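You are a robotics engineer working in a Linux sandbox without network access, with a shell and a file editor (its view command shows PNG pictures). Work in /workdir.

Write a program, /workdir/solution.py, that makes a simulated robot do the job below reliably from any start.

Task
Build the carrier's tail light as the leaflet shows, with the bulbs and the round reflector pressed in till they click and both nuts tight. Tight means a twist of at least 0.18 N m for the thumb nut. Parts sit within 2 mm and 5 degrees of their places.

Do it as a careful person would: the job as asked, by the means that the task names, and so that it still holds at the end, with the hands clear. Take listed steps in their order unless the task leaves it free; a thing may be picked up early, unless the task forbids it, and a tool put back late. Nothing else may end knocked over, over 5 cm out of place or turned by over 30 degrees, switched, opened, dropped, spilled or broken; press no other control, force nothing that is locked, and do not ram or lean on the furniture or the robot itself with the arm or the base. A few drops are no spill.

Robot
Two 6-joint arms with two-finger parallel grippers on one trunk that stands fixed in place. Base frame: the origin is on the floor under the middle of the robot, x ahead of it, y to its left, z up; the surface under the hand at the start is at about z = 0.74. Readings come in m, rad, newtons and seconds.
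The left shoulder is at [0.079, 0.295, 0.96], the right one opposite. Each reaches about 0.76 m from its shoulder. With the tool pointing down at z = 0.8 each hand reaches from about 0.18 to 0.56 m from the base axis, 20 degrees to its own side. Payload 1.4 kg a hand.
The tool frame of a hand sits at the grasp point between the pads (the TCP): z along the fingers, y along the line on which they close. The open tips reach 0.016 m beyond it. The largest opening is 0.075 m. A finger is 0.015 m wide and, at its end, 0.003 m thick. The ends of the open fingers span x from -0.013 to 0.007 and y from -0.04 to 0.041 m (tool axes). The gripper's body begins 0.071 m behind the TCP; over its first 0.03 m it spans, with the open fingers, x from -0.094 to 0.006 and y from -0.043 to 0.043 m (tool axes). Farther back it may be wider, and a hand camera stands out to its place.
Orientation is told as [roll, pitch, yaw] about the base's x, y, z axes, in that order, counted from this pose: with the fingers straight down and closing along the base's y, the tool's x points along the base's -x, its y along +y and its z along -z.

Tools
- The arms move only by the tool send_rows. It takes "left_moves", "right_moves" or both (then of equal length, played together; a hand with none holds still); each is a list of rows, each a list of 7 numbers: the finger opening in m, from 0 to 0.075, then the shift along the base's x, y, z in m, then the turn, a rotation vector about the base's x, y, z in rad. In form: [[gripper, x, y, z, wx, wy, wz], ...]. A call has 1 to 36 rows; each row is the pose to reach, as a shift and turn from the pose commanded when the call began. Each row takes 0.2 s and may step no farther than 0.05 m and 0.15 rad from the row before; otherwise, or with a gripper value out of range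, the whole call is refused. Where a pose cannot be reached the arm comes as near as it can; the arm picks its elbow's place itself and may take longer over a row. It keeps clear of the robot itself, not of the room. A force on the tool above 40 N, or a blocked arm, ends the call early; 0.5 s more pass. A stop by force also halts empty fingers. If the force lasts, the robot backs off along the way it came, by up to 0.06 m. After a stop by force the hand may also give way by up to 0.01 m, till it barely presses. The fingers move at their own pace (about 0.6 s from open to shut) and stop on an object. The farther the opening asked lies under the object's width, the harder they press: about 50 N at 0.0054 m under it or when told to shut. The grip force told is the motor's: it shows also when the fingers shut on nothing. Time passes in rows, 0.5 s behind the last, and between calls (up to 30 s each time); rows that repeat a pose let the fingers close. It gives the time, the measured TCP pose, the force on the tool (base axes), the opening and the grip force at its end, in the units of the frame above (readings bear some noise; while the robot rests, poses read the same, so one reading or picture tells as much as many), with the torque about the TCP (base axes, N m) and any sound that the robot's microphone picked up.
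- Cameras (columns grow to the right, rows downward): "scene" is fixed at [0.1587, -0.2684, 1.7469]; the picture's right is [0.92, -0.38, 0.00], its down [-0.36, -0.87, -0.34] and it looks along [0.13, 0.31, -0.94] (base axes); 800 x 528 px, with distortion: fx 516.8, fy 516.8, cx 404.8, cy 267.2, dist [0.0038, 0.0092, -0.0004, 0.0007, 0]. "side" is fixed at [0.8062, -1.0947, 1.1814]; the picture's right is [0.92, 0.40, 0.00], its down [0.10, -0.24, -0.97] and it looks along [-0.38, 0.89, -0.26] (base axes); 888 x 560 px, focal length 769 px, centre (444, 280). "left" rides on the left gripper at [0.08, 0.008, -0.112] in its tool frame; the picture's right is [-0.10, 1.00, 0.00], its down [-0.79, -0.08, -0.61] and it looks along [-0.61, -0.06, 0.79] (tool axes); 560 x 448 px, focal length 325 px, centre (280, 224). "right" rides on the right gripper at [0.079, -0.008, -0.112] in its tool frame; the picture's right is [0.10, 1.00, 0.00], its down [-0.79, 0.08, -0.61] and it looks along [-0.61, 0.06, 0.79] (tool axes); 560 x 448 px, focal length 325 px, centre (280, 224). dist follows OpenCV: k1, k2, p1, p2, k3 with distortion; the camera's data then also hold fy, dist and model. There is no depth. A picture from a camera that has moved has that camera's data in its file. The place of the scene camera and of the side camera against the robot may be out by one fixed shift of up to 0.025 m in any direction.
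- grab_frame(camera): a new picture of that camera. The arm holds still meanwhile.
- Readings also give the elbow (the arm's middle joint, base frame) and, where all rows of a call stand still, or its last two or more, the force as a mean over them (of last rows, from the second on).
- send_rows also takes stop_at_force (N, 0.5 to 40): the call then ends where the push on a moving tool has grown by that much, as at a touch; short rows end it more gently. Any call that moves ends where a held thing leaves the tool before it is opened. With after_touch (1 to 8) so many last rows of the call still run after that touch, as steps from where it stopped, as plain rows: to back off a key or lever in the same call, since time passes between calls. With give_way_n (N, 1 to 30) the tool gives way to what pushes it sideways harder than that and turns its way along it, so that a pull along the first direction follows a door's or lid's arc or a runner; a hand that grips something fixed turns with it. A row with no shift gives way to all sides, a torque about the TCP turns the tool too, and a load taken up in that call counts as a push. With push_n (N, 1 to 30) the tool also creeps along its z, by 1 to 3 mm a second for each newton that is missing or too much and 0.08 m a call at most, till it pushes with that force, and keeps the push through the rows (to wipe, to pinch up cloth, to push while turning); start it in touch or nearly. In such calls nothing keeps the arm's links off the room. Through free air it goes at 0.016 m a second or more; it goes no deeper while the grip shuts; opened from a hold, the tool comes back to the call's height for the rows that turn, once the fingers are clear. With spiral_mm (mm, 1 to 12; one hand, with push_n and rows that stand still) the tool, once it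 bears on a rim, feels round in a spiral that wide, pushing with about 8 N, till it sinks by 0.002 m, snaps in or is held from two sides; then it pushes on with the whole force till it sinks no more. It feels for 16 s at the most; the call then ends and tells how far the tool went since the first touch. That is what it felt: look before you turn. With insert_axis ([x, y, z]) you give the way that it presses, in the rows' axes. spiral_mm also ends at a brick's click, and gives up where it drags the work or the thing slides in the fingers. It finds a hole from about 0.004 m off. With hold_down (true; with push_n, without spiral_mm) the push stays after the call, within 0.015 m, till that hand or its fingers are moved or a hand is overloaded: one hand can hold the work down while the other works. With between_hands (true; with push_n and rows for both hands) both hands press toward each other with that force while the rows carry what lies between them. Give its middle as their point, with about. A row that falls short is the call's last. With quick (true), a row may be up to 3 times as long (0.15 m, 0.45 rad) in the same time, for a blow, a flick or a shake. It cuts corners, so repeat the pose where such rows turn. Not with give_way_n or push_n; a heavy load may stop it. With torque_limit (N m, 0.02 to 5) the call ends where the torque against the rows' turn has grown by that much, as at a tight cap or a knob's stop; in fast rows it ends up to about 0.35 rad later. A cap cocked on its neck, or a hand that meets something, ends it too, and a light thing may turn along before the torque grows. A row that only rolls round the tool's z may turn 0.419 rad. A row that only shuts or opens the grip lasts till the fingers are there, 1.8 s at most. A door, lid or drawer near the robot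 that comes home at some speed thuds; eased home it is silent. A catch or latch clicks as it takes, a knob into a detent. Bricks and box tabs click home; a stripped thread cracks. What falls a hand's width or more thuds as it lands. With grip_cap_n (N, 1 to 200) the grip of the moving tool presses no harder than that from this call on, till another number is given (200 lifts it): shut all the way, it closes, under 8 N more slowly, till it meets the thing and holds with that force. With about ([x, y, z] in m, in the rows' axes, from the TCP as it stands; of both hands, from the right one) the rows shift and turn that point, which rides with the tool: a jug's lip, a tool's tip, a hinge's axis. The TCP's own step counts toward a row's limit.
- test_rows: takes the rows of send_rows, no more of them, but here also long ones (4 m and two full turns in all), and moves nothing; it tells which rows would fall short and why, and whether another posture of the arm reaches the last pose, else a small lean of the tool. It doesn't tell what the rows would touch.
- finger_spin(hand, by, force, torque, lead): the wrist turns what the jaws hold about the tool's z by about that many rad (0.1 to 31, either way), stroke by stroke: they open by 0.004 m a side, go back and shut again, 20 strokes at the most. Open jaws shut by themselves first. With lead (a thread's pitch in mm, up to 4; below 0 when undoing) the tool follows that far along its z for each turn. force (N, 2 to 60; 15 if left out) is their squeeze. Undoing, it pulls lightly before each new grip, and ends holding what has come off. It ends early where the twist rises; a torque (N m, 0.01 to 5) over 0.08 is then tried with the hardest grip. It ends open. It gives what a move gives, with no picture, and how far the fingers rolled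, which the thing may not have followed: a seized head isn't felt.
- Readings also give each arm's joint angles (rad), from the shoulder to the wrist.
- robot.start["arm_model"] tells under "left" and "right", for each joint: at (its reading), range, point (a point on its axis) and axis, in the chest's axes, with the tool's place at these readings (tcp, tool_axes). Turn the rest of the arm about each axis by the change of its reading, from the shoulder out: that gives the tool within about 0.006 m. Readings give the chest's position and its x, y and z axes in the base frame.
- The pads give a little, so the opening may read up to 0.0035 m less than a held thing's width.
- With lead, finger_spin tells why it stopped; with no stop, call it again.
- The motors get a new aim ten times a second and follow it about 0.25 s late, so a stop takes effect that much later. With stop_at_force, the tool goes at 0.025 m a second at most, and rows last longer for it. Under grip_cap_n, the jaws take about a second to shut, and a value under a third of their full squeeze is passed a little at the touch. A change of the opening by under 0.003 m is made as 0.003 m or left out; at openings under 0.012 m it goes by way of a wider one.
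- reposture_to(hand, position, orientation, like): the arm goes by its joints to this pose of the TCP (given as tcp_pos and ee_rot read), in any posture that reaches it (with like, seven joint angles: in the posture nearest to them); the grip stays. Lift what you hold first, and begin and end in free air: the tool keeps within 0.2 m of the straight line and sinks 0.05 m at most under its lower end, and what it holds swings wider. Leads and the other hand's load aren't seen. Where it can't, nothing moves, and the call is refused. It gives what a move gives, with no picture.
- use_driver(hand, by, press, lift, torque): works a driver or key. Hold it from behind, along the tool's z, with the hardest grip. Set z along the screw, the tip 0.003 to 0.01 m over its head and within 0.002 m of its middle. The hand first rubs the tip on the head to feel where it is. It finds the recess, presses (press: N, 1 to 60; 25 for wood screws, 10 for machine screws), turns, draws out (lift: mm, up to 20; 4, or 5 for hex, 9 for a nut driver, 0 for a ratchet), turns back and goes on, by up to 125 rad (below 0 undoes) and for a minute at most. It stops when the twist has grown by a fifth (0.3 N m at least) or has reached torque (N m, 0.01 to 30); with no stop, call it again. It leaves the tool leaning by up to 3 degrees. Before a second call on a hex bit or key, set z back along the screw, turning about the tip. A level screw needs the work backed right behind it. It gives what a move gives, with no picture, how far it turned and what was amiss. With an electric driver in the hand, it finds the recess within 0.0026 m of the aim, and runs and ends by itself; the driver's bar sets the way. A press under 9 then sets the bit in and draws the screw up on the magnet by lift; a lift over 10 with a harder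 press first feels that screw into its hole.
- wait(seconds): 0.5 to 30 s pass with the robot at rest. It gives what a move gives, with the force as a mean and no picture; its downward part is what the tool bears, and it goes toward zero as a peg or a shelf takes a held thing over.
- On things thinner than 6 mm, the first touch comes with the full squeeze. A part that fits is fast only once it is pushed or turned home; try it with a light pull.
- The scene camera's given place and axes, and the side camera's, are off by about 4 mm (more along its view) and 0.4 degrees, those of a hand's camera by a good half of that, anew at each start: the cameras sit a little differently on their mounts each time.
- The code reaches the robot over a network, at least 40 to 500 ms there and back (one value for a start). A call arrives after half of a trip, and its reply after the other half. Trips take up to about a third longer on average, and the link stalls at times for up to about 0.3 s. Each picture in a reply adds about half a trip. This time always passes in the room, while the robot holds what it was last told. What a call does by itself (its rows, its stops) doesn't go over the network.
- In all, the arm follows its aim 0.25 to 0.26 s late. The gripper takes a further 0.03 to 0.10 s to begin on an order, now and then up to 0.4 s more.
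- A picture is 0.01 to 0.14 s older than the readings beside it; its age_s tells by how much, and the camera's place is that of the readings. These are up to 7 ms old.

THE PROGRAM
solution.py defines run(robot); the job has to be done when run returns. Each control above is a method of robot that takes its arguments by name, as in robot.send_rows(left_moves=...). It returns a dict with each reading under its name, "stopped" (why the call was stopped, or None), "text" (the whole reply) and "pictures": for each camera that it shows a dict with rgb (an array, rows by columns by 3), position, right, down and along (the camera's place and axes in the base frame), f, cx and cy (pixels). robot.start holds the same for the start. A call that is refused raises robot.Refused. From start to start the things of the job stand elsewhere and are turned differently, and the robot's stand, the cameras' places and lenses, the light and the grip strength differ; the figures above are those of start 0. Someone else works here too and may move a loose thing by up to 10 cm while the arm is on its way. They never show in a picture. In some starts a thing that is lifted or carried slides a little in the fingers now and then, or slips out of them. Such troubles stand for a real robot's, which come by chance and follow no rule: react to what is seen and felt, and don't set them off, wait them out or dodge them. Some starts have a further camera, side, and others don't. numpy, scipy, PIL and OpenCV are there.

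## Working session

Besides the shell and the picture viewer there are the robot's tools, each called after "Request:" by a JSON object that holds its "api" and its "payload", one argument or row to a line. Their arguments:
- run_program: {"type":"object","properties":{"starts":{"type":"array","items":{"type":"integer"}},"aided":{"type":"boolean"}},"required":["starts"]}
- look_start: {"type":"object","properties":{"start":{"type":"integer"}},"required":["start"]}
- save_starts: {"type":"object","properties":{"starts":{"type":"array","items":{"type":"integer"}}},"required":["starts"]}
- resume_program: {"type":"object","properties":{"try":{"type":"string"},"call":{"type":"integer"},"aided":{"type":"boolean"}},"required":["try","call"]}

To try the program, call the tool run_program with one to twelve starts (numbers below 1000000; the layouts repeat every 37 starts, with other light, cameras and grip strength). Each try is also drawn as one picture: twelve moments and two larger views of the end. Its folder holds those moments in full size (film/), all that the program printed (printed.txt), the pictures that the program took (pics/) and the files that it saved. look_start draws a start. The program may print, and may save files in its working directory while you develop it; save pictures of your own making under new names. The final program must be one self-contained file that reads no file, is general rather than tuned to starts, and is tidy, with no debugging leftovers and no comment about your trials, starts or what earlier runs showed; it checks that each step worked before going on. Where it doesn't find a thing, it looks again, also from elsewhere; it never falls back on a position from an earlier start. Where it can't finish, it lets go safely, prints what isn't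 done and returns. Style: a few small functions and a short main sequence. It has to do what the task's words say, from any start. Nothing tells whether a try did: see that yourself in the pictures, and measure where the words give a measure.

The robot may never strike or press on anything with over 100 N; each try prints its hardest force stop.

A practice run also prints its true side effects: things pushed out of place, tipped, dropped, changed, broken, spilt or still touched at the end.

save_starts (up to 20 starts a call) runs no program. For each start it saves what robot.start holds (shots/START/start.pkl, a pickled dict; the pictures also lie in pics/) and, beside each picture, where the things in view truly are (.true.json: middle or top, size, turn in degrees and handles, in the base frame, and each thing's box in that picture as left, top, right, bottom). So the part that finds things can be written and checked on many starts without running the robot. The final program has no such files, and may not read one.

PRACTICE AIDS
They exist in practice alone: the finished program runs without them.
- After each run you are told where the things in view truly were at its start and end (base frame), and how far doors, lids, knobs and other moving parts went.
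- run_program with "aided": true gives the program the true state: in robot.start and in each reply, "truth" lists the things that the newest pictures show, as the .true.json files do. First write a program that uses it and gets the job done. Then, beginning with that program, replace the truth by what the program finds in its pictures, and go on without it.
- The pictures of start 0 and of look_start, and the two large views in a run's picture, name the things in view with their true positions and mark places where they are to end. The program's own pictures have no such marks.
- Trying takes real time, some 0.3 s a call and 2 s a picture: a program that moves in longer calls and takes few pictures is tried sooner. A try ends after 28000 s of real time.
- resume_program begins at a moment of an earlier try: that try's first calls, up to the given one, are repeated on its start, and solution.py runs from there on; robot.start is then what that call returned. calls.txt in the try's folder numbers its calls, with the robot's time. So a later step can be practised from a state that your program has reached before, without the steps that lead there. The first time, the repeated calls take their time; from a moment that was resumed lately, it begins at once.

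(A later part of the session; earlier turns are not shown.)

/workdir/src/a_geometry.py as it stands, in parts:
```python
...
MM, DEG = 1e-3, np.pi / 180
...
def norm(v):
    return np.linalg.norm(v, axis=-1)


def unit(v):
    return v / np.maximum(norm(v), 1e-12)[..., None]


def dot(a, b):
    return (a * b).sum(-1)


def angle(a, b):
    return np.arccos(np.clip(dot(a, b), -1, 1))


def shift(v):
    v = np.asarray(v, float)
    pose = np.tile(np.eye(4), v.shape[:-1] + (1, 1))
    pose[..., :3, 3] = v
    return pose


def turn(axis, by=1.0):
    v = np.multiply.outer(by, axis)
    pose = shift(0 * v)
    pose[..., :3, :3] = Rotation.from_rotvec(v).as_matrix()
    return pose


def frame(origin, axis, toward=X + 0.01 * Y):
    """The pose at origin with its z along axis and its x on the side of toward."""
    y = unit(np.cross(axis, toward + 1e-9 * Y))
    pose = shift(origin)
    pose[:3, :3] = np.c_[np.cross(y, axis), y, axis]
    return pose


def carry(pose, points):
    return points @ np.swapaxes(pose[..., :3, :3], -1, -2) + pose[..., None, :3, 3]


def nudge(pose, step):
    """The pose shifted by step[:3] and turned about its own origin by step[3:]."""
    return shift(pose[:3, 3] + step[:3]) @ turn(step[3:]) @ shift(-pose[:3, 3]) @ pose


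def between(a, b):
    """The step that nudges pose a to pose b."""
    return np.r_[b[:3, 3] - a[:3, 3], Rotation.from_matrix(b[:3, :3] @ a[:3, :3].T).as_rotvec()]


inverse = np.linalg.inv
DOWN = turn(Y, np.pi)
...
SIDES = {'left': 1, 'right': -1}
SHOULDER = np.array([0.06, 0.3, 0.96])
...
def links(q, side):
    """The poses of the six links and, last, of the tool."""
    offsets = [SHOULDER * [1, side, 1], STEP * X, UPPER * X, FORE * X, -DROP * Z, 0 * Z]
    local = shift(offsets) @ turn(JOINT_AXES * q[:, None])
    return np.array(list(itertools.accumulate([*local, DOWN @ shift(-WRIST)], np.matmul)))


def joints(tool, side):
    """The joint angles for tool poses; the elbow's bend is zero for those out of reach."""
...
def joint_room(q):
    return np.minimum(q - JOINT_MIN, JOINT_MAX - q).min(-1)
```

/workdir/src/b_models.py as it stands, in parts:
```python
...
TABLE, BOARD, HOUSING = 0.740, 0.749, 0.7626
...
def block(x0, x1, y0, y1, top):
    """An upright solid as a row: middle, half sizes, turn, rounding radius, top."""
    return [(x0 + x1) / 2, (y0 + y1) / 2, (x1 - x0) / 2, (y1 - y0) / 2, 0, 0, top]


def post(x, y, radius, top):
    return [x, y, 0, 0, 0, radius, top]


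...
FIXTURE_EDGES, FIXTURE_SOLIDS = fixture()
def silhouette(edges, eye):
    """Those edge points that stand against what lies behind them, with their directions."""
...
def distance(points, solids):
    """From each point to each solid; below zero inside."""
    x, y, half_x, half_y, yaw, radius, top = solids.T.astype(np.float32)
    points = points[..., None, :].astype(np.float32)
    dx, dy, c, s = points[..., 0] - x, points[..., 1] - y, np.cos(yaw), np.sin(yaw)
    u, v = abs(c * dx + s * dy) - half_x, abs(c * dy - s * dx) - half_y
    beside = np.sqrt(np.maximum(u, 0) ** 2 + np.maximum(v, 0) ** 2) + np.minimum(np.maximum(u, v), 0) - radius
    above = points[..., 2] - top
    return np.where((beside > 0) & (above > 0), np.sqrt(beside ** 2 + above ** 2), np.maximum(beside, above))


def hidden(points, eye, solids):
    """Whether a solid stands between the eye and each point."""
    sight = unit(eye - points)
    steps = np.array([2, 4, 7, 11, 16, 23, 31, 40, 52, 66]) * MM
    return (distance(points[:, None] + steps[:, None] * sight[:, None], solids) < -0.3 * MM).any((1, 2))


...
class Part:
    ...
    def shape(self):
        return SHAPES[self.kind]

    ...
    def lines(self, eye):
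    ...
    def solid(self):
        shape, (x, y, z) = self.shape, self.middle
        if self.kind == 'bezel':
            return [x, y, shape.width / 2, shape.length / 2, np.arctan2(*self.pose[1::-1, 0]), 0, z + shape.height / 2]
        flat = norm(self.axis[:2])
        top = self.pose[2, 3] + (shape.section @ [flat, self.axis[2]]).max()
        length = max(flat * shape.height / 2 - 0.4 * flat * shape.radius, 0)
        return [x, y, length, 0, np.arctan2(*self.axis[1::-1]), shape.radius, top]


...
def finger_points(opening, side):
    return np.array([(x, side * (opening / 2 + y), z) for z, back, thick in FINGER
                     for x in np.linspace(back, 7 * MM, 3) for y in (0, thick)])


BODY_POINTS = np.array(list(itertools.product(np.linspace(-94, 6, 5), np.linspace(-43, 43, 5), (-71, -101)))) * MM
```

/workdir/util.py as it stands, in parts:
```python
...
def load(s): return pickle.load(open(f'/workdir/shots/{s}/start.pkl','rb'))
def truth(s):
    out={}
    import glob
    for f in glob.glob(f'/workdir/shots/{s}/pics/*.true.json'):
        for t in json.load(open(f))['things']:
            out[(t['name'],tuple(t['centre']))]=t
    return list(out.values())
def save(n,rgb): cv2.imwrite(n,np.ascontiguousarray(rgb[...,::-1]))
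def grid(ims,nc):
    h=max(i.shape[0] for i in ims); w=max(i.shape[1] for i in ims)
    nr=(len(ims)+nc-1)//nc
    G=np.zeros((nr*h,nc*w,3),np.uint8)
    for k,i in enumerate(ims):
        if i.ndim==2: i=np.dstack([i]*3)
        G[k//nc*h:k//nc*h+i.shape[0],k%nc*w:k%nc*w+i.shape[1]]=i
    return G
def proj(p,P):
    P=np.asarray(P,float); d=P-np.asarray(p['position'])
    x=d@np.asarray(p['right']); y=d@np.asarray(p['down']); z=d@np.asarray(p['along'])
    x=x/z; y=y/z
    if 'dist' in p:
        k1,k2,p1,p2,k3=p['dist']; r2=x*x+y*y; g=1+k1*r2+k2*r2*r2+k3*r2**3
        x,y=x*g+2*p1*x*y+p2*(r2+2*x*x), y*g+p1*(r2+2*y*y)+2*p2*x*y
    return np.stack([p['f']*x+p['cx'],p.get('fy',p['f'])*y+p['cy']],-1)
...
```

View /workdir/tmp/a.png

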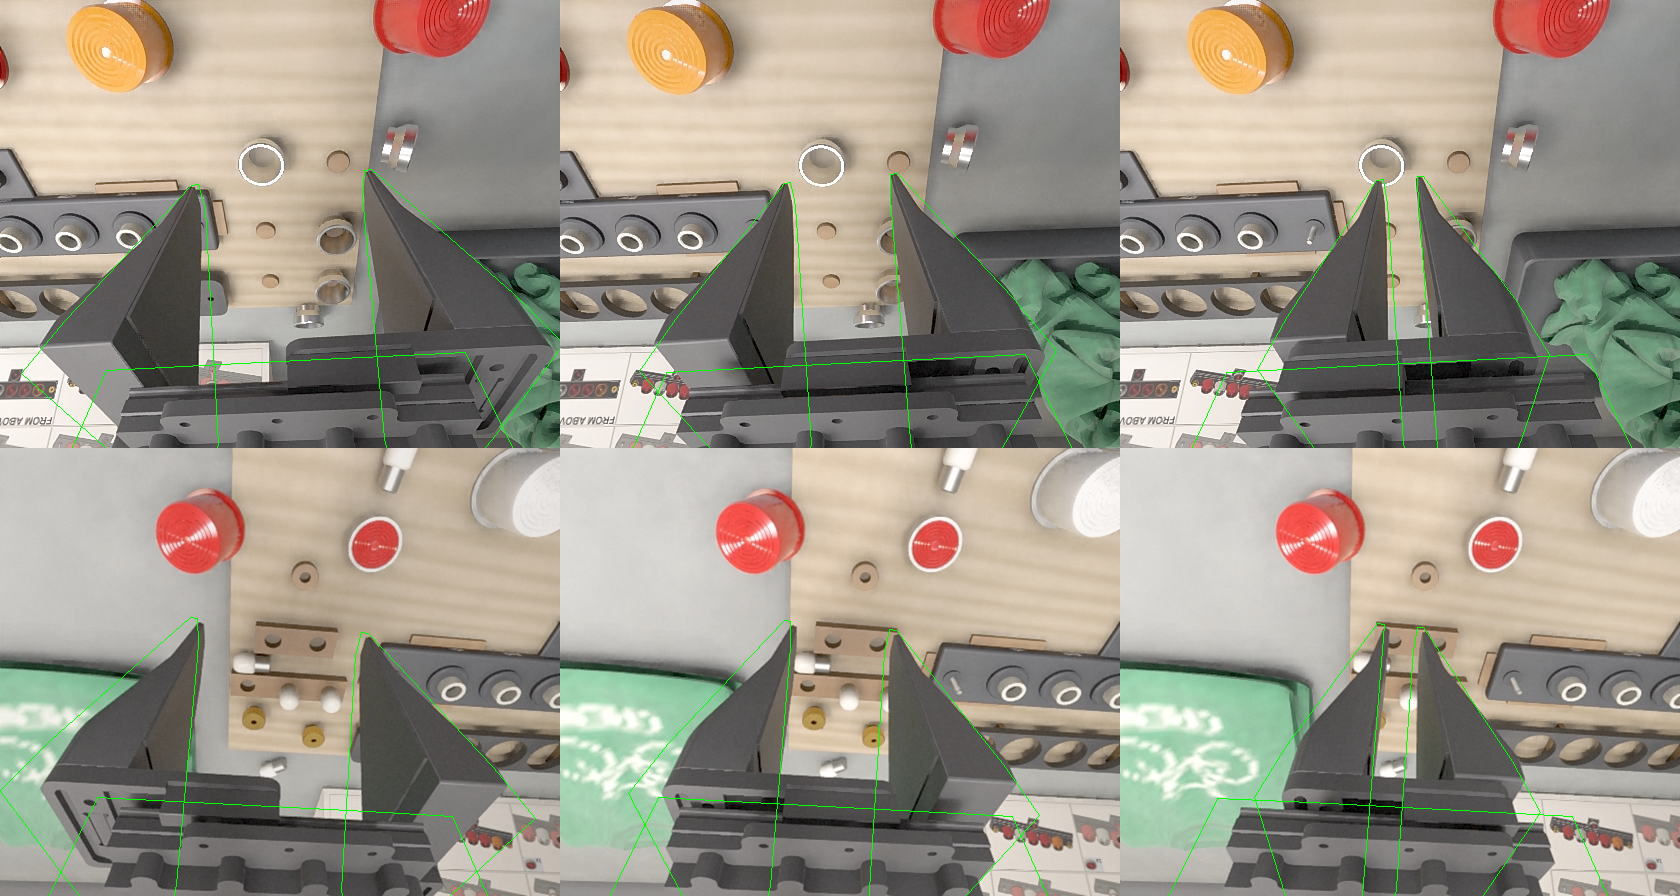

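View /workdir/tmp/b.png

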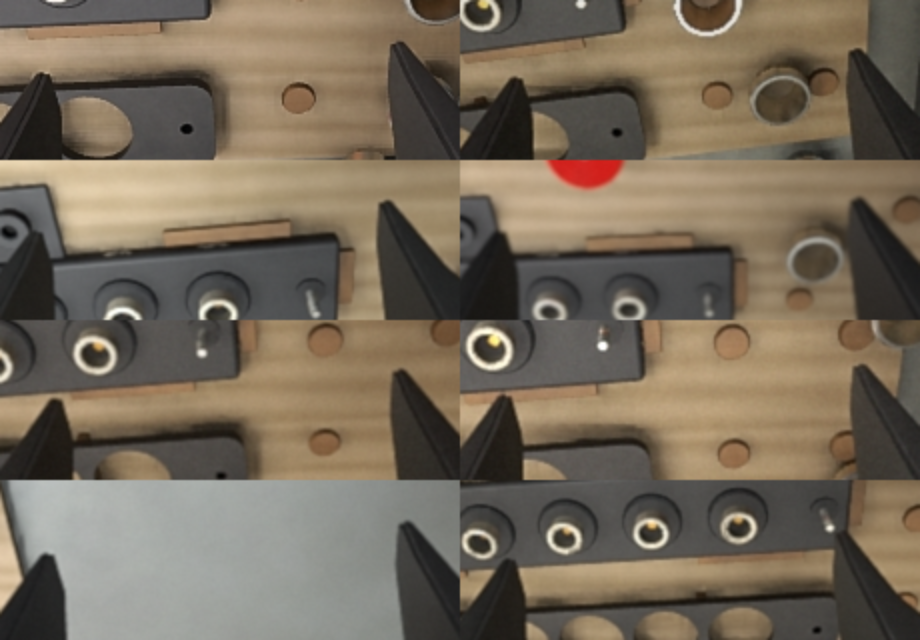

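```bash
cd /workdir && cat > src/c_vision.py <<'E'
from b_models import *


# ------------------------------------------------------------------ fitting models to pictures

class View:
    """A picture, the pose of its camera, and the pixels that nothing of the robot covers."""

    def __init__(self, picture, pose):
        self.rgb, self.f, self.pose = picture['rgb'], picture['f'], pose
        self.centre = np.array([picture['cx'], picture['cy']]) - 0.5
        if 'dist' in picture:
            lens = np.array([[self.f, 0, self.centre[0]], [0, picture.get('fy', self.f), self.centre[1]], Z])
            plain = lens.copy()
            plain[1, 1] = self.f
            self.rgb = cv2.undistort(self.rgb, lens, np.array(picture['dist'], float), None, plain)
        self.smooth = cv2.GaussianBlur(self.rgb, (0, 0), 0.8)
        self.open = np.zeros(self.rgb.shape[:2], np.uint8)
        self.open[4:-4, 4:-4] = 1

    @property
    def eye(self):
        return self.pose[:3, 3]

    def pixels(self, points):
        seen = (points - self.eye) @ self.pose[:3, :3]
        return self.f * seen[..., :2] / np.maximum(seen[..., 2:], MM) + self.centre

    def sample(self, image, pixels):
        x, y = np.moveaxis(np.clip(pixels + 0.5, 0, np.array(image.shape[1::-1]) - 1).astype(int), -1, 0)
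        return image[y, x]

    def sees(self, points):
        return self.sample(self.open, self.pixels(points)) > 0

    def cover(self, points):
        hull = cv2.convexHull(np.clip(self.pixels(points), -3000, 3000).astype(np.int32))
        cv2.fillConvexPoly(self.open, hull, 0)
        cv2.polylines(self.open, [hull], True, 0, 12)

    def project(self, points, directions):
        """The pixels of points on lines, and the unit normals of those lines in the picture."""
        pixels = self.pixels(points)
        return pixels, unit(self.pixels(points + 0.1 * MM * directions) - pixels)[:, ::-1] * [1, -1]

    def match(self, points, directions, reach):
        """For each point on a line: how many pixels off the nearest strong edge lies, how far to
        trust that, and how that distance changes as the point shifts."""
        if not len(points):
            return np.zeros(0), np.zeros(0), np.zeros((0, 3))
        pixels, normals = self.project(points, directions)
        steps = np.arange(-reach - 1.5, reach + 1.6, 0.5)
        colours = 0
        for aside in (-1.2, 0, 1.2):
            at = (pixels + aside * normals[:, ::-1] * [1, -1])[:, None] + steps[:, None] * normals[:, None]
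            colours += cv2.remap(self.smooth, at.astype(np.float32), None, cv2.INTER_CUBIC) / 3
        steps, contrast = steps[2:-2], norm(colours[:, 4:] - colours[:, :-4])
        left, middle, right = contrast[:, :-2], contrast[:, 1:-1], contrast[:, 2:]
        peaks = (middle >= left) * (middle > right) * np.sqrt(middle) * np.exp(-(steps[1:-1] / reach) ** 2)
        best = np.arange(len(points)), peaks.argmax(1)
        a, b, c = left[best], middle[best], right[best]
        offsets = steps[1:-1][best[1]] + np.clip(0.25 * (a - c) / np.minimum(a - 2 * b + c, -1e-6), -0.5, 0.5)
        seen = (points - self.eye) @ self.pose[:3, :3]
        slopes = self.f / seen[:, 2:] * np.c_[normals, -dot(normals, seen[:, :2]) / seen[:, 2]]
        return offsets, np.clip((b - 6) / 30, 0, 1) * (peaks[best] > 0), slopes @ self.pose[:3, :3].T


def adjust(prior, doubt, measure, reaches, start=None):
    """The pose that agrees best with a prior of this covariance and with the edges. measure(pose,
    reach) gives their offsets, weights and derivatives. Gives the pose, its covariance, and how much
    of the edges' length was found in place."""
    pose, firmness = prior if start is None else start, inverse(doubt)
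    for reach in reaches:
        offsets, trust, slopes = measure(pose, reach)
        step = np.zeros(6)
        for _ in range(4):
            weighted = slopes.T * trust / (1 + ((offsets - slopes @ step) / (0.35 * reach)) ** 2) / 0.5
            spread = inverse(weighted @ slopes + firmness)
            step = spread @ (weighted @ offsets + firmness @ between(pose, prior))
        pose = nudge(pose, step)
    return pose, spread, np.sqrt(trust) * (abs(offsets - slopes @ step) < 1)


def fixture_lines(view, solids):
    points, directions = silhouette(FIXTURE_EDGES, view.eye)
    seen = view.sees(points)
    seen[seen] = ~hidden(points[seen], view.eye, solids)
    return points[seen], directions[seen]


def edge_maps(view, blur):
    """For each of eight directions, how much more edge there is along it than across it."""
    image = cv2.GaussianBlur(view.rgb.astype(np.float32), (0, 0), 1.0)
    gx, gy = cv2.Sobel(image, -1, 1, 0) / 8, cv2.Sobel(image, -1, 0, 1) / 8
    xx, xy, yy = (cv2.transform(a * b, np.ones((1, 3))) for a, b in ((gx, gx), (gx, gy), (gy, gy)))
    scale = view.open / (xx + yy + 25)
    maps = [cv2.GaussianBlur(((xx - yy) * np.cos(a) + 2 * xy * np.sin(a)) * scale, (0, 0), blur)
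            for a in np.arange(8) * np.pi / 4]
    return (np.dstack(maps) * 100).astype(np.int8)


def direction_index(normals):
    return np.round(np.arctan2(normals[:, 1], normals[:, 0]) * 8 / np.pi).astype(int) % 8


def rough_camera(view, solids, span=56):
    """The camera's pose, turned and moved so that the board's edges fall near those in the picture."""
    maps = np.pad(edge_maps(view, 2.0), ((span, span), (span, span), (0, 0)))
    given, options = view.pose, []
    for roll, nearer in itertools.product(np.arange(-7.5, 8, 1.5) * DEG, (-14 * MM, 0, 14 * MM)):
        view.pose = given @ shift(nearer * Z) @ turn(Z, roll)
        pixels, normals = view.project(*fixture_lines(view, solids[:1]))
        score = np.zeros((span + 1, span + 1))
        for (x, y), k in zip(pixels.round().astype(int), direction_index(normals)):
            score += maps[y:y + 2 * span + 1:2, x:x + 2 * span + 1:2, k]
        y, x = np.array(np.unravel_index(score.argmax(), score.shape)) * 2 - span
        options.append((score.max(), view.pose @ turn(np.array([y, -x, 0]) / view.f / 1.1)))
    view.pose = given
    return max(options, key=lambda option: option[0])[1]


def locate_camera(view, doubt, solids):
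    """Corrects the view's pose by the board's edges. Gives the covariance, or None if they don't fit."""
    prior = view.pose
    unsure = view.f * np.sqrt(np.trace(doubt[3:, 3:]) + np.trace(doubt[:3, :3]) / 0.25 ** 2)

    def measure(pose, reach):
        view.pose = pose
        points, directions = fixture_lines(view, solids)
        offsets, trust, slopes = view.match(points, directions, reach)
        return offsets, trust, -np.c_[slopes, np.cross(points - view.eye, slopes)]

    for rough in ([True] if unsure > 12 else [False, True]):
        view.pose = prior
        start = rough_camera(view, solids) if rough else prior
        reaches = (10, 7, 5, 3, 2, 2) if rough else (6, 4, 3, 2)
        view.pose, spread, found = adjust(prior, doubt * (1 + 3 * rough), measure, reaches, start)
        if found.sum() > (80 if rough else 25) and found.mean() > 0.5:
            return spread
    view.pose = prior
    return None


def fit_part(part, views, doubt, solids=None, reaches=(5, 3, 2, 2)):
    """The part moved to fit the views, and the share of its lines that each view shows in place."""
    lift = shift(part.shape.height / 2 * Z)
    owners = []

    def measure(centre, reach):
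        trial, rows = part.at(centre @ inverse(lift)), []
        owners.clear()
        for k, view in enumerate(views):
            points, directions = trial.lines(view.eye)
            if solids is not None:
                seen = view.sees(points) & ~hidden(points, view.eye, solids)
                points, directions = points[seen], directions[seen]
            offsets, trust, slopes = view.match(points, directions, reach)
            rows.append((offsets, trust, np.c_[slopes, np.cross(points - trial.middle, slopes)]))
            owners.extend([k] * len(points))
        return map(np.concatenate, zip(*rows))

    centre, _, found = adjust(part.pose @ lift, doubt, measure, reaches)
    shares = np.bincount(owners, found, len(views)) / np.maximum(np.bincount(owners, None, len(views)), 20)
    return part.at(centre @ inverse(lift)), shares


def doubt_of(mm, degrees):
    return np.diag(np.r_[np.ones(3) * mm * MM, np.ones(3) * degrees * DEG] ** 2)


def camera_pose(picture):
    pose = shift(picture['position'])
    pose[:3, :3] = Rotation.from_matrix(np.c_[picture['right'], picture['down'], picture['along']]).as_matrix()
    return pose


def find_board(picture):
    """The robot's base in the board's frame, from a picture of the fixed camera."""
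    view = View(picture, camera_pose(picture))
    maps, options = edge_maps(view, 1.5), []
    places = np.stack(np.meshgrid(np.arange(0.25, 0.7, 0.004), np.arange(-0.25, 0.25, 0.004), [0]), -1).reshape(-1, 3)
    long = FIXTURE_EDGES[(FIXTURE_EDGES[:, 9] > 0) | (FIXTURE_EDGES[:, 2] == BOARD)][::3]
    for yaw in np.arange(-16, 17, 2) * DEG:
        points, directions = carry(turn(Z, yaw), long[:, :3]), carry(turn(Z, yaw), long[:, 3:6])
        ways = direction_index(view.project(points + 0.45 * X, directions)[1])
        score = sum(view.sample(maps[..., k], view.pixels(places + point)).astype(int) for point, k in zip(points, ways))
        options.append((score.max(), shift(places[score.argmax()]) @ turn(Z, yaw)))
    return inverse(max(options, key=lambda option: option[0])[1])
E
cat > tmp/p3.py <<'E'
import sys,time; sys.path[:0]=['src','tmp']
from util import *
from c_vision import *
for s in range(40):
    st=load(s); t=time.time(); B=inverse(find_board(st['pictures']['scene'])); b=[t for t in truth(s) if t['name']=='lens bezel'][0]
    print(s,((B[:2,3]-b['centre'][:2]+[.097,0])*1e3).round(),round(np.arctan2(B[1,0],B[0,0])/DEG),b['yaw'],round(time.time()-t,1),end=' | ')
E
./py tmp/p3.py
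```

```text
0 [  1. -18.] 0 -90.0 1.9 | 1 [ 1. -6.] 0 -90.0 2.0 | 2 [-19.   6.] 0 -90.0 1.9 | 3 [-15.   2.] 0 -90.0 2.0 | 4 [ -3. -16.] 0 -90.0 1.9 | 5 [21.  2.] 0 -90.0 2.0 | 6 [11. 10.] 0 -90.0 1.9 | 7 [-3. 10.] 0 -90.0 2.0 | 8 [-15.  14.] 0 -90.0 1.9 | 9 [7. 6.] 0 -90.0 2.0 | 10 [ -7. -12.] 0 -90.0 2.0 | 11 [  1. -16.] 0 -90.0 2.1 | 12 [-5.  0.] 0 -90.0 1.9 | 13 [ 17. -16.] 0 -90.0 1.9 | 14 [ -7. -10.] 0 -90.0 1.9 | 15 [21. -6.] 0 -90.0 1.9 | 16 [ -3. -10.] 0 -90.0 1.9 | 17 [ 9. 10.] 0 -90.0 1.8 | 18 [5. 0.] 0 -90.0 1.9 | 19 [21. 12.] 0 -90.0 1.9 | 20 [215. -52.] 0 -90.0 1.8 | 21 [-7. 10.] 0 -90.0 1.9 | 22 [-7.  0.] 0 -90.0 1.8 | 23 [ 13. -16.] 0 -90.0 1.8 | 24 [  7. -16.] 0 -90.0 1.8 | 25 [-21. -10.] 0 -90.0 1.9 | 26 [ 11. -12.] 0 -90.0 1.8 | 27 [25.  8.] 0 -90.0 1.8 | 28 [ 9. -4.] 0 -90.0 1.9 | 29 [-11.   2.] 0 -90.0 1.9 | 30 [5. 8.] 0 -90.0 1.9 | 31 [-11.   0.] 0 -90.0 1.9 | 32 [  5. -10.] 0 -90.0 1.9 | 33 [-11.   4.] 0 -90.0 1.9 | 34 [  1. -12.] 0 -90.0 1.9 | 35 [ 9. 18.] 0 -90.0 1.9 | 36 [-13.  -6.] 0 -90.0 1.8 | 37 [17. 14.] 0 -90.0 1.9 | 38 [ -3. -10.] 0 -90.0 1.9 | 39 [  9. -18.] 0 -90.0 1.8 | 
```

```bash
cd /workdir && ./py -c "
from util import *
save('tmp/a.png',grid([cv2.resize(load(s)['pictures']['scene']['rgb'],(480,317),interpolation=cv2.INTER_AREA) for s in (20,6,26,13,19,34,27,35,2)],3))"
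```

```text
(no output)
```

View /workdir/tmp/a.png

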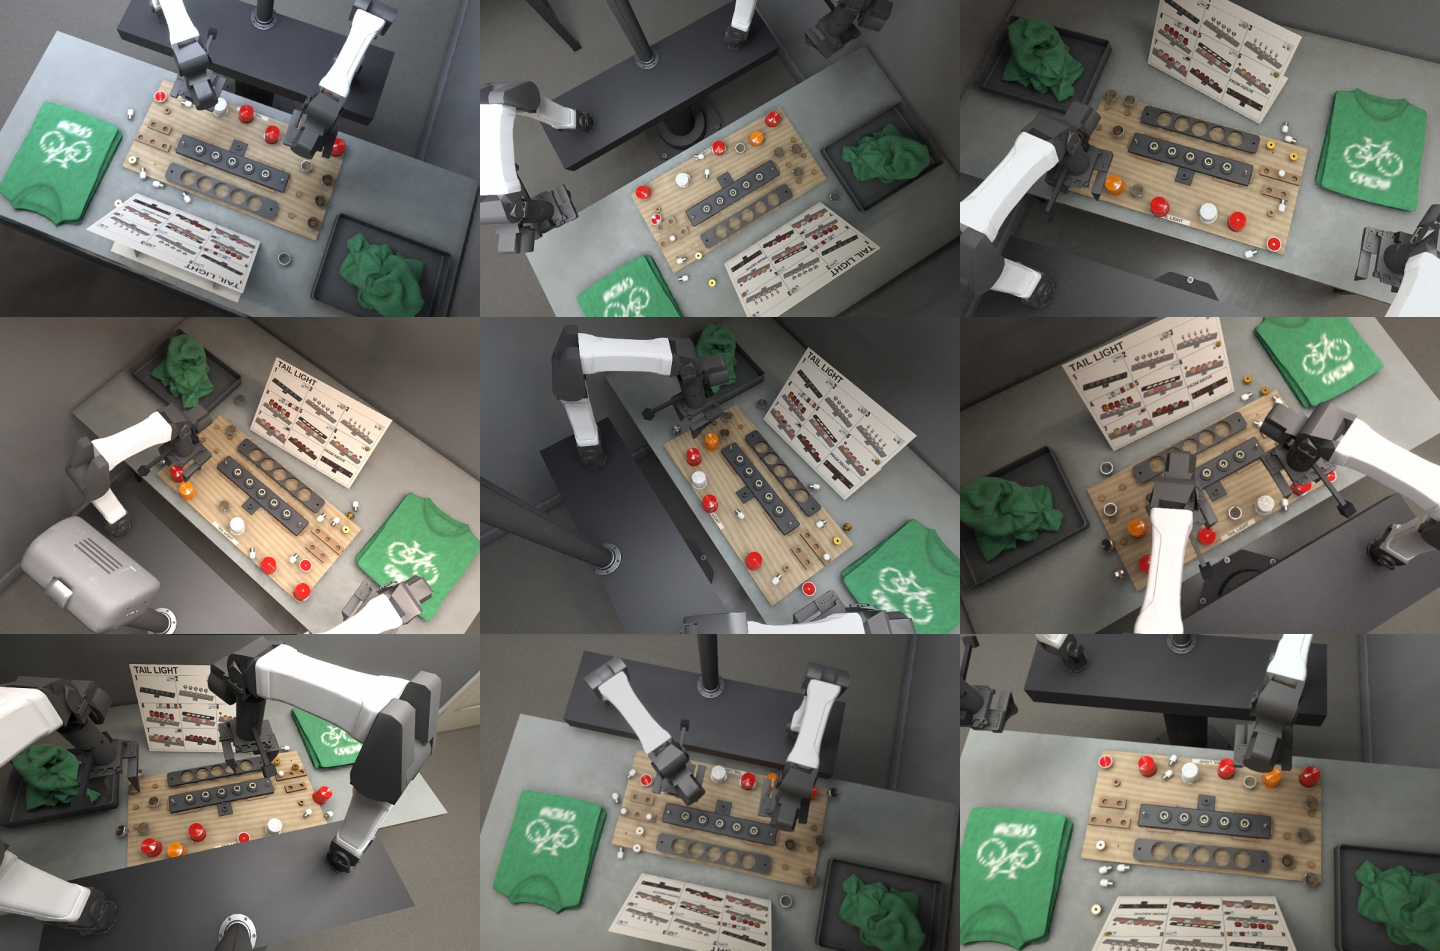

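```bash
cd /workdir && ./py - <<'E'
s=open('src/c_vision.py').read()
i=s.index('def find_board')
s=s[:i]+'''def grid(xs, ys, z):
    return np.array(list(itertools.product(xs, ys, [z])))


def find_board(picture):
    """The robot's base in the board's frame, from a picture of the fixed camera."""
    view = View(picture, camera_pose(picture))
    red, _, blue = np.moveaxis(view.smooth.astype(np.float32), -1, 0)
    warmth = (red - blue) / (red + blue + 20)
    wood = np.clip((warmth - np.median(warmth)) * 10, 0, 1)
    maps = edge_maps(view, 2.0) / np.float32(100)
    edges = FIXTURE_EDGES[(FIXTURE_EDGES[:, 9] > 0) | (FIXTURE_EDGES[:, 2] == BOARD)][::5]
    inside = grid((-0.17, -0.11, -0.05, 0.053), np.linspace(-0.31, 0.31, 10), BOARD)
    outside = np.vstack([grid((-0.02, 0.02, -0.21, 0.155), np.linspace(-0.17, 0.17, 7), BOARD),
                         grid(np.linspace(-0.17, 0.12, 6), (-0.345, 0.345), BOARD)])
    places, options = grid(np.arange(0.25, 0.7, 0.005), np.arange(-0.25, 0.25, 0.005), 0), []
    for spin in turn(Z, np.arange(-15, 16, 3) * DEG):
        ways = direction_index(view.project(carry(spin, edges[:, :3]) + 0.45 * X, carry(spin, edges[:, 3:6]))[1])
        cues = [(maps[..., k], point, 1) for k, point in zip(ways, edges[:, :3])]
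        cues += [(wood, point, 1) for point in inside] + [(wood, point, -1) for point in outside]
        score = sum(sign * view.sample(image, view.pixels(places + carry(spin, point))) for image, point, sign in cues)
        options.append((score.max(), shift(places[score.argmax()]) @ spin))
    return inverse(max(options, key=lambda option: option[0])[1])
'''
open('src/c_vision.py','w').write(s)
E
./py tmp/p3.py
cat > src/d_arm.py <<'E'
from c_vision import *


# ------------------------------------------------------------------ one arm, calibrated as it goes

WIDE = 0.075
# How the true joint angles differ from their readings: joint, cause, expected size and its spread (mrad).
JOINT_ERRORS = [(1, 'zero', 3, 4), (2, 'zero', 1.5, 3), (3, 'zero', 0, 45), (4, 'zero', 0, 35), (5, 'zero', 0, 45),
                (1, 'load', 1.0, 0.3), (2, 'load', 1.4, 0.4), (3, 'load', 5.7, 1.5), (4, 'load', 0.6, 0.4),
                (3, 'slack', 2.3, 0.8), (4, 'slack', 2.8, 0.8), (3, 'angle', -0.8, 1), (4, 'angle', -2.3, 1),
                (0, 'way', -1.9, 0.5), (4, 'way', -1, 0.4)]
JOINT_NOISE = np.array([1.3, 0.7, 0.7, 0.8, 0.8, 0.8]) * MM
FRICTION = np.array([3.0, 6.0, 6.0, 3.5, 2.5, 3.0]) * MM


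class Arm:
    """Knows where its tool truly is. Its unknowns (the place of its shoulder, its camera's mount,
    the errors of its joints) are learnt from each picture of the board by a Kalman filter."""

    def __init__(self, robot, name):
        self.robot, self.name, self.side = robot, name, SIDES[name]
        self.base = np.eye(4)
        self.mount = shift([0.0795, 0.0076 * self.side, -0.1128]) @ frame(0 * Z, Z)
        self.reply, self.opening = robot.start, WIDE
        self.mount = inverse(self.reading()) @ camera_pose(robot.start['pictures'][name])
        self.errors = np.r_[0, 0, 0, 0, -20, 0, np.zeros(6), [error[2] for error in JOINT_ERRORS]] * MM
        spreads = np.r_[18, 18, 8, 8, 10, 20, 2.5, 2.5, 2.5, 3, 3, 3, [error[3] for error in JOINT_ERRORS]] * MM
        self.doubt = np.diag(spreads ** 2)
        self.q, self.lag, self.way = joints(self.reading(), self.side), np.zeros(6), np.zeros(6)

    def read(self, what):
        return np.array(self.reply[f'{self.name}_{what}'])

    def reading(self):
        roll, pitch, yaw = self.read('ee_rot')
        return shift(self.read('tcp_pos')) @ turn(Z, yaw) @ turn(Y, pitch) @ turn(X, roll) @ DOWN

    def _causes(self, q):
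        """How much each of the joint errors turns each joint."""
        poses = links(q, self.side)
        places, axes = poses[:6, :3, 3], np.einsum('kij,kj->ki', poses[:6, :3, :3], JOINT_AXES)
        masses = [(1, 1.0, places[1:3].mean(0)), (2, 0.8, places[2:4].mean(0)), (3, 0.4, places[4]),
                  (5, 0.8, carry(poses[6], np.array([-0.044, 0, -0.11]))[0])]
        load = sum(dot(np.cross(at - places, -9.8 * kg * Z), axes) * (np.arange(6) <= link) for link, kg, at in masses)
        causes = {'zero': np.ones(6), 'load': load, 'slack': np.tanh(10 * load), 'angle': q, 'way': self.way}
        return np.array([np.eye(6)[joint] * causes[cause][joint] for joint, cause, _, _ in JOINT_ERRORS]).T

    def _stand(self):
        shoulder = shift(SHOULDER * [1, self.side, 1])
        return nudge(self.base @ shoulder, self.errors[:6]) @ inverse(shoulder)

    def _links(self):
        return self._stand() @ links(self.q + self._causes(self.q) @ self.errors[12:], self.side)

    def tool(self):
        return self._links()[6]

    def camera(self):
        """The camera's pose in the tool's frame."""
        return nudge(self.mount, self.errors[6:12])

    def solve(self, tools):
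        """The joint readings at which the tool has these poses; for many at once, to a degree or so."""
        true = joints(inverse(self._stand()) @ tools, self.side)
        q = true - self._causes(self.q) @ self.errors[12:]
        if q.ndim == 1:
            q = true - self._causes(q) @ self.errors[12:]
        q[..., 2] *= true[..., 2] > 0
        return q

    def look(self, solids, held=None):
        """A picture with its camera's true pose; view.located tells whether the board confirmed it."""
        poses = self._links()
        tool, prior = poses[6], poses[6] @ self.camera()
        view = View(self.robot.grab_frame(camera=self.name)['pictures'][self.name], prior)
        width = self.read('grip_width')
        for points in (finger_points(width, 1), finger_points(width, -1), BODY_POINTS + 10 * MM * Z):
            view.cover(carry(tool, points))
        if held:
            view.cover(held.at(tool @ held.pose).lines(view.eye)[0])

        def spins(axes, about):
            return np.c_[np.cross(axes, view.eye - about), axes].T

        by_joint = spins(np.einsum('kij,kj->ki', poses[:6, :3, :3], JOINT_AXES), poses[:6, :3, 3])
        by_mount = np.kron(np.eye(2), tool[:3, :3])
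        effect = np.c_[np.eye(6)[:, :3], spins(np.eye(3), poses[0, :3, 3]), by_mount, by_joint @ self._causes(self.q)]
        doubt = effect @ self.doubt @ effect.T + (by_joint * JOINT_NOISE ** 2) @ by_joint.T + doubt_of(0.3, 0.05)
        spread = locate_camera(view, doubt, solids)
        view.located = spread is not None
        if view.located:
            gain = self.doubt @ effect.T @ inverse(doubt)
            self.errors = self.errors + gain @ between(prior, view.pose)
            self.doubt = self.doubt - gain @ (doubt - spread) @ gain.T
        view.tool = view.pose @ inverse(self.camera())
        return view

    def note(self, reply, aim=None):
        """Takes in the readings after a call that aimed the joints at aim."""
        self.reply, before = reply, self.q
        self.q = joints(self.reading(), self.side)
        self.way = np.clip(self.way + (self.q - before) / (3 * MM), -1, 1)
        self.lag = np.zeros(6) if aim is None or reply['stopped'] else np.clip(aim - self.q, -FRICTION, FRICTION)
        return reply

    def send(self, path, **options):
        """Plays the joint angles in path as rows; the last reply of the robot."""
        for first in range(0, len(path), 36):
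            part, now = path[first:first + 36], links(self.q + self.lag, self.side)[6]
            rows = [[self.opening, *map(float, between(now, links(q, self.side)[6]))] for q in part]
            if self.note(self.robot.send_rows(**{f'{self.name}_moves': rows}, **options), part[-1])['stopped']:
                break
        return self.reply

    def route(self, stops, pace=1.0):
        """Joint angles, a row apart, from here through the stops, a little past the last against friction."""
        stops = np.array([self.q + self.lag, *stops])
        last = stops[-1] - (stops[-2] if len(stops) > 2 else self.q)
        stops[-1] += FRICTION * np.tanh(last / (1.5 * MM))
        dense = np.vstack([np.linspace(a, b, 12, endpoint=False) for a, b in zip(stops, stops[1:])] + [stops[-1]])
        tools = [links(q, self.side)[6] for q in dense]
        steps = np.array([between(a, b) for a, b in zip(tools, tools[1:])])
        rows = np.r_[0, np.cumsum(np.maximum(norm(steps[:, :3]) / 0.042, norm(steps[:, 3:]) / 0.13) / pace + 1e-9)]
        marks = np.linspace(0, rows[-1], int(rows[-1]) + 2)[1:]
        return np.array([np.interp(marks, rows, joint) for joint in dense.T]).T

    def move(self, *tools, pace=1.0, **options):
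        return self.send(self.route([self.solve(tool) for tool in tools], pace), **options)

    def grip(self, opening, rows=3, **options):
        self.opening = float(np.clip(opening, 0, WIDE))
        self.send([self.q + self.lag] * rows, **options)
        return float(self.read('grip_width'))
E
sed -i '/self.mount = shift(\[0.0795/d' src/d_arm.py
```

```text
0 [  2. -20.] 0 -90.0 1.0 | 1 [  2. -10.] 0 -90.0 1.0 | 2 [-18.  10.] 0 -90.0 1.0 | 3 [-18.   5.] 0 -90.0 1.0 | 4 [ -3. -15.] 0 -90.0 1.0 | 5 [17.  5.] 0 -90.0 0.9 | 6 [12. 10.] 0 -90.0 0.9 | 7 [-3. 10.] 0 -90.0 0.9 | 8 [-13.  15.] 0 -90.0 0.9 | 9 [7. 5.] 0 -90.0 0.8 | 10 [ -8. -10.] 0 -90.0 0.9 | 11 [  2. -15.] 0 -90.0 0.9 | 12 [-8.  0.] 0 -90.0 0.9 | 13 [ 17. -20.] 0 -90.0 0.8 | 14 [ -8. -10.] 0 -90.0 0.9 | 15 [22. -5.] 0 -90.0 0.9 | 16 [ -3. -10.] 0 -90.0 1.0 | 17 [12. 10.] 0 -90.0 1.0 | 18 [2. 5.] 0 -90.0 1.0 | 19 [22. 10.] 0 -90.0 1.1 | 20 [ -8. -10.] 0 -90.0 1.2 | 21 [-8. 10.] 0 -90.0 1.0 | 22 [-8.  0.] 0 -90.0 1.0 | 23 [ 12. -20.] 0 -90.0 1.1 | 24 [  7. -20.] 0 -90.0 1.0 | 25 [-23. -10.] 0 -90.0 1.0 | 26 [ 12. -10.] 0 -90.0 1.0 | 27 [27. 10.] 0 -90.0 1.1 | 28 [ 7. -5.] 0 -90.0 1.0 | 29 [-8.  0.] 0 -90.0 1.4 | 30 [ 2. 10.] 0 -90.0 1.6 | 31 [-13.   0.] 0 -90.0 1.1 | 32 [  2. -10.] 0 -90.0 1.0 | 33 [-13.   0.] 0 -90.0 1.1 | 34 [  2. -10.] 0 -90.0 1.1 | 35 [12. 20.] 0 -90.0 1.1 | 36 [-13.  -5.] 0 -90.0 1.0 | 37 [17. 10.] 0 -90.0 1.0 | 38 [ -3. -10.] 0 -90.0 1.0 | 39 [  7. -20.] 0 -90.0 1.1 | 
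```

```bash
cd /workdir && df -h . | tail -1 && ./py - <<'E'
s=open('src/b_models.py').read()
s=s.replace('''    """An upright solid as a row: middle, half sizes, turn, rounding radius, top."""
    return [(x0 + x1) / 2, (y0 + y1) / 2, (x1 - x0) / 2, (y1 - y0) / 2, 0, 0, top]''','''    """An upright solid as a row: middle, half sizes, turn, rounding radius, top, slope of the top."""
    return [(x0 + x1) / 2, (y0 + y1) / 2, (x1 - x0) / 2, (y1 - y0) / 2, 0, 0, top, 0]''')
s=s.replace("return [x, y, 0, 0, 0, radius, top]","return [x, y, 0, 0, 0, radius, top, 0]")
s=s.replace("radius, top = solids.T","radius, top, slope = solids.T")
s=s.replace("    above = points[..., 2] - top\n","    above = (points[..., 2] - top - slope * (c * dx + s * dy)) / np.sqrt(1 + slope ** 2)\n")
s=s.replace("return [x, y, shape.width / 2, shape.length / 2, np.arctan2(*self.pose[1::-1, 0]), 0, z + shape.height / 2]","yaw = np.arctan2(*self.pose[1::-1, 0])\n            return [x, y, shape.width / 2, shape.length / 2, yaw, 0, z + shape.height / 2, 0]")
s=s.replace("shape.radius, top]","shape.radius, top, 0]")
s+='''

def hand_balls(opening):
    """The hand as balls (x, y, z, radius) in the tool's frame."""
    skin = np.vstack([finger_points(opening, 1), finger_points(opening, -1), BODY_POINTS])
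    camera = [(87, 0, -123, 27)] + [(x, 0, -125, 12) for x in (15, 35, 55)]
    wrist = [(-44, 0, -125, 34), (-44, 0, -170, 45), (-80, 0, -175, 40), (-44, 0, -215, 45)]
    return np.vstack([np.c_[skin, np.zeros(len(skin))], np.array(camera + wrist) * MM])
'''
open('src/b_models.py','w').write(s)
E
cat > src/e_bench.py <<'E'
from d_arm import *


# ------------------------------------------------------------------ the bench: what stands where, and moving about it

class Trouble(Exception):
    """A step did not go as meant."""


def leaflet_solid(x, y, yaw, half_width):
    """The leaning leaflet, by the middle of its foot."""
    return [x + 0.08 * np.cos(yaw), y + 0.08 * np.sin(yaw), 0.08, half_width, yaw, 0, TABLE + 0.16, 2.0]


class Bench:
    def __init__(self, robot):
        self.robot = robot
        self.arms = [Arm(robot, name) for name in SIDES]
        self.arm = None
        self.parts, self.held = [], None
        self.room = [block(-2, 2, -2, 2, TABLE)]
        self.leaflet = leaflet_solid(0.17, 0, 0, 0.35)

    def start(self):
        """Clears the fixed camera's view, finds the board and calibrates both arms on it."""
        for arm in self.arms:
            arm.send(arm.route([self.home(arm)]))
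        base = find_board(self.robot.grab_frame(camera='scene')['pictures']['scene'])
        beam = carry(base, 0 * X)[0]
        self.room.append([beam[0], beam[1], 0.165, 0.42, np.arctan2(*base[1::-1, 0]), 0, 0.875, 0])
        for arm in self.arms:
            arm.base = base

    def home(self, arm):
        return joints(shift([0.26, 0.47 * arm.side, 0.99]) @ turn(Z, 0.5 * arm.side) @ DOWN, arm.side)

    def solids(self, without=None):
        return np.array([*FIXTURE_SOLIDS, *(part.solid() for part in self.parts if part is not without)])

    def clearance(self, tools, balls, without=None):
        """For each tool pose, the least distance from the balls that ride with it to anything else."""
        points = carry(tools, balls[:, :3])
        solids = np.array([*self.solids(without), *self.room, self.leaflet])
        low, high = points.reshape(-1, 3).min(0), points.reshape(-1, 3).max(0)
        near = distance(np.r_[(low + high)[:2] / 2, low[2]], solids) < norm((high - low)[:2]) / 2 + 0.08
        near[-len(self.room) - 1:] = True
        return (distance(points, solids[near]).min(-1) - balls[:, 3]).min(-1)

    def use(self, arm):
        """Makes this the arm at work, once the other is out of its way."""
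        if self.arm not in (arm, None):
            self.travel(self.arm._stand() @ links(self.home(self.arm), self.arm.side)[6])
        self.arm = arm

    def travel(self, goal):
        """Takes the tool to goal through free air, over whatever is in the way."""
        arm, balls = self.arm, hand_balls(self.arm.opening)
        here, options = arm.tool(), []
        need = min(25 * MM, self.clearance(np.array([here, goal]), balls).min() - MM)

        def raised(tool, height):
            inward = unit((carry(arm.base, SHOULDER * [1, arm.side, 1])[0] - tool[:3, 3]) * [1, 1, 0])
            rise = max(height - tool[2, 3], 0)
            tools = shift(rise * (Z + np.outer([0, 0.3, 0.6, 1, 1.5], inward))) @ tool
            usable = (joint_room(arm.solve(tools)) > 0) & (self.clearance(tools, balls) >= need)
            return [tools[usable.argmax()]] if rise and usable.any() else []

        for height in (0, 0.84, 0.87, 0.91, 0.96, 1.02):
            stops = [arm.solve(tool) for tool in (*raised(here, height), *raised(goal, height), goal)]
            path = np.vstack([np.linspace(a, b, 10) for a, b in zip([arm.q, *stops], stops)])
            tools = here @ inverse(links(arm.q, arm.side)[6]) @ np.array([links(q, arm.side)[6] for q in path])
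            options.append((self.clearance(arm.predict(path), balls).min(), stops))
            if options[-1][0] >= need:
                break
        if arm.send(arm.route(max(options, key=lambda option: option[0])[1]))['stopped']:
            raise Trouble(f'the {arm.name} arm met something on its way')

    def look(self):
        return self.arm.look(self.solids(self.held), self.held)

    def look_at(self, point, away, arms=None, unlike=()):
        """A view of the point from about that far, as steep as an arm can get it, and not from where
        the views in unlike were taken."""
        leans = itertools.product(np.arange(-120, 121, 20), (-15, 0, 15, 30, 45), (-20, 0, 20))
        attitudes = np.array([turn(Z, a * DEG) @ turn(Y, -b * DEG) @ turn(X, c * DEG) @ DOWN for a, b, c in leans])
        options = []
        for arm in arms or self.arms:
            aim = carry(arm.camera(), away * unit(Z - 0.3 * Y))[0]
            tools = shift(point) @ attitudes @ shift(-aim)
            q, sight = arm.solve(tools), unit((tools @ arm.camera())[:, :3, 3] - point)
            cost = angle(sight, Z) + 0.2 * abs(q - arm.q).max(1) + 0.1 * abs(q[:, 5]) + 0.25 * (arm is not self.arm)
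            for view in unlike:
                cost += 3 * np.maximum(0.45 - angle(sight, unit(view.eye - point)), 0)
            usable = np.flatnonzero(joint_room(q) > 0.06)
            usable = usable[np.argsort(cost[usable])][:60]
            if len(usable):
                usable = usable[self.clearance(tools[usable], hand_balls(arm.opening)) > 25 * MM]
            options += [(cost[k], arm, tools[k]) for k in usable[:1]]
        if not options:
            return None
        _, arm, tool = min(options, key=lambda option: option[0])
        self.use(arm)
        self.travel(tool)
        return self.look()

    def survey(self):
        """Views of the whole bench, each place in two or more."""
        views = []
        for arm in self.arms:
            places = [(-0.06, 0.09), (-0.18, 0.09), (-0.18, 0.29), (-0.06, 0.29), (0.06, 0.29), (0.18, 0.29),
                      (0.18, 0.09), (0.06, 0.09), (-0.06, 0.09)]
            views += [self.look_at(np.array([x, y * arm.side, BOARD]), 0.33, [arm]) for x, y in places][1:]
        return [view for view in views if view and view.located]
E
./py - <<'E'
s=open('/workdir/src/e_bench.py').read()
s=s.replace("            tools = here @ inverse(links(arm.q, arm.side)[6]) @ np.array([links(q, arm.side)[6] for q in path])\n","")
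s=s.replace("self.travel(self.arm._stand() @ links(self.home(self.arm), self.arm.side)[6])","self.travel(self.arm.predict([self.home(self.arm)])[0])")
open('/workdir/src/e_bench.py','w').write(s)
s=open('/workdir/src/d_arm.py').read()
s=s.replace('''    def camera(self):''','''    def predict(self, path):
        """Where the tool truly is at these joint readings."""
        error = self._causes(path[-1]) @ self.errors[12:]
        return self._stand() @ np.array([links(q + error, self.side)[6] for q in path])

    def camera(self):''')
open('/workdir/src/d_arm.py','w').write(s)
E
cat > build.py <<'E'
"""build.py [extra.py ...]: joins src/*.py (and extras, for practice runs) into solution.py"""
import sys,glob,re
files=sorted(glob.glob('/workdir/src/[a-z]_*.py'))+sys.argv[1:]
out=[re.sub(r'^from [a-z]_\w+ import \*\n+','',open(f).read(),flags=re.M).rstrip('\n') for f in files]
open('/workdir/solution.py','w').write('\n\n\n'.join(out)+'\n')
E
mkdir -p dev && cat > dev/log.py <<'E'
import pickle, time, traceback
np.set_printoptions(precision=1, suppress=True, linewidth=200)
VIEWS = []
_look = Arm.look
def look_logged(self, solids, held=None):
    prior = self.tool() @ self.camera()
    v = _look(self, solids, held)
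    v.number = len(VIEWS)
    VIEWS.append(dict(png=cv2.imencode('.png', v.rgb)[1], open=cv2.imencode('.png', v.open)[1], f=v.f, centre=v.centre, pose=v.pose, tool=v.tool, located=v.located, arm=self.name, q=self.q, errors=self.errors, width=float(self.read('grip_width')), held=held and (held.kind, held.pose), prior=prior, clock=self.reply['clock']))
    return v
Arm.look = look_logged
def dump(**kw): pickle.dump(dict(views=VIEWS, **kw), open('log.pkl', 'wb'))
E
cat > dev/survey.py <<'E'
def run(robot):
    b = Bench(robot)
    try:
        b.start()
        b.parts.append(Part('bezel', shift([0.097, 0, 0.759])))
        V = b.survey()
        b.use(b.arms[0])
        scene = robot.grab_frame(camera='scene')
        print(len(V), 'views', time.process_time(), [round(norm(between(v['prior'], v['pose'])[:3]) * 1e3, 1) if v['located'] else None for v in VIEWS])
    finally:
        dump(base=b.arms[0].base, scene={k: v for k, v in scene['pictures']['scene'].items()}, truth=scene.get('truth'))
E
./py build.py dev/log.py dev/survey.py && ./py -c "import solution"
```

```text
/dev/vda        252G  2.0G   80G   3% /
```

Request:
{"api": "run_program", "payload": {
  "starts": [0],
  "aided": true
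}}

```text
start 0: the program ran to its end; ended at 57 s after 42 calls; force stops 0; side effects: none; picture: runs/006_start0/film.png
truly, at the start (base frame, m): reflector cup middle [0.463, 0.322, 0.76], turned -90.0 degrees; orange lens middle [0.221, 0.174, 0.773], turned 143.0 degrees; reflector cup middle [0.52, 0.297, 0.756], turned 88.0 degrees; red lens middle [0.223, 0.051, 0.773], turned 91.0 degrees; reflector cup middle [0.391, 0.322, 0.76], turned -90.0 degrees; red lens middle [0.254, -0.33, 0.769], turned -54.0 degrees; reflector cup middle [0.31, 0.257, 0.76], turned 57.0 degrees; white lens middle [0.206, -0.108, 0.773], turned 121.0 degrees; reflector cup middle [0.305, 0.37, 0.757], turned -161.0 degrees; red lens middle [0.211, 0.37, 0.769], turned 144.0 degrees; lens bezel middle [0.47, 0.02, 0.763], turned -90.0 degrees; push-fit bulb middle [0.4, -0.206, 0.767], turned -90.0 degrees; push-fit bulb middle [0.4, -0.248, 0.767], turned -90.0 degrees; push-fit bulb middle [0.541, -0.251, 0.749], turned 123.0 degrees; push-fit bulb middle [0.198, -0.198, 0.758], turned -6.0 degrees; push-fit bulb middle [0.372, -0.287, 0.758], turned 87.0 degrees
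truly, at the end (base frame, m): reflector cup middle [0.463, 0.322, 0.76], turned -90.0 degrees; orange lens middle [0.221, 0.174, 0.773], turned 143.0 degrees; reflector cup middle [0.52, 0.297, 0.756], turned 88.0 degrees; red lens middle [0.223, 0.051, 0.773], turned 91.0 degrees; reflector cup middle [0.391, 0.322, 0.76], turned -90.0 degrees; red lens middle [0.254, -0.33, 0.769], turned -54.0 degrees; reflector cup middle [0.31, 0.257, 0.76], turned 57.0 degrees; white lens middle [0.206, -0.108, 0.773], turned 121.0 degrees; reflector cup middle [0.305, 0.37, 0.757], turned -161.0 degrees; red lens middle [0.211, 0.37, 0.769], turned 144.0 degrees; lens bezel middle [0.47, 0.02, 0.763], turned -90.0 degrees; push-fit bulb middle [0.4, -0.206, 0.767], turned -90.0 degrees; push-fit bulb middle [0.4, -0.248, 0.767], turned -90.0 degrees; push-fit bulb middle [0.541, -0.251, 0.749], turned 123.0 degrees; push-fit bulb middle [0.198, -0.198, 0.758], turned -6.0 degrees; push-fit bulb middle [0.372, -0.287, 0.758], turned 87.0 degrees
16 views 2.737116149 [np.float64(24.6), np.float64(1.4), np.float64(0.8), np.float64(1.3), np.float64(1.7), np.float64(0.9), np.float64(1.5), np.float64(0.7), np.float64(1.0), np.float64(27.6), np.float64(1.3), np.float64(1.6), np.float64(0.5), np.float64(1.3), np.float64(2.1), np.float64(0.4), np.float64(3.1), np.float64(0.8)]
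```

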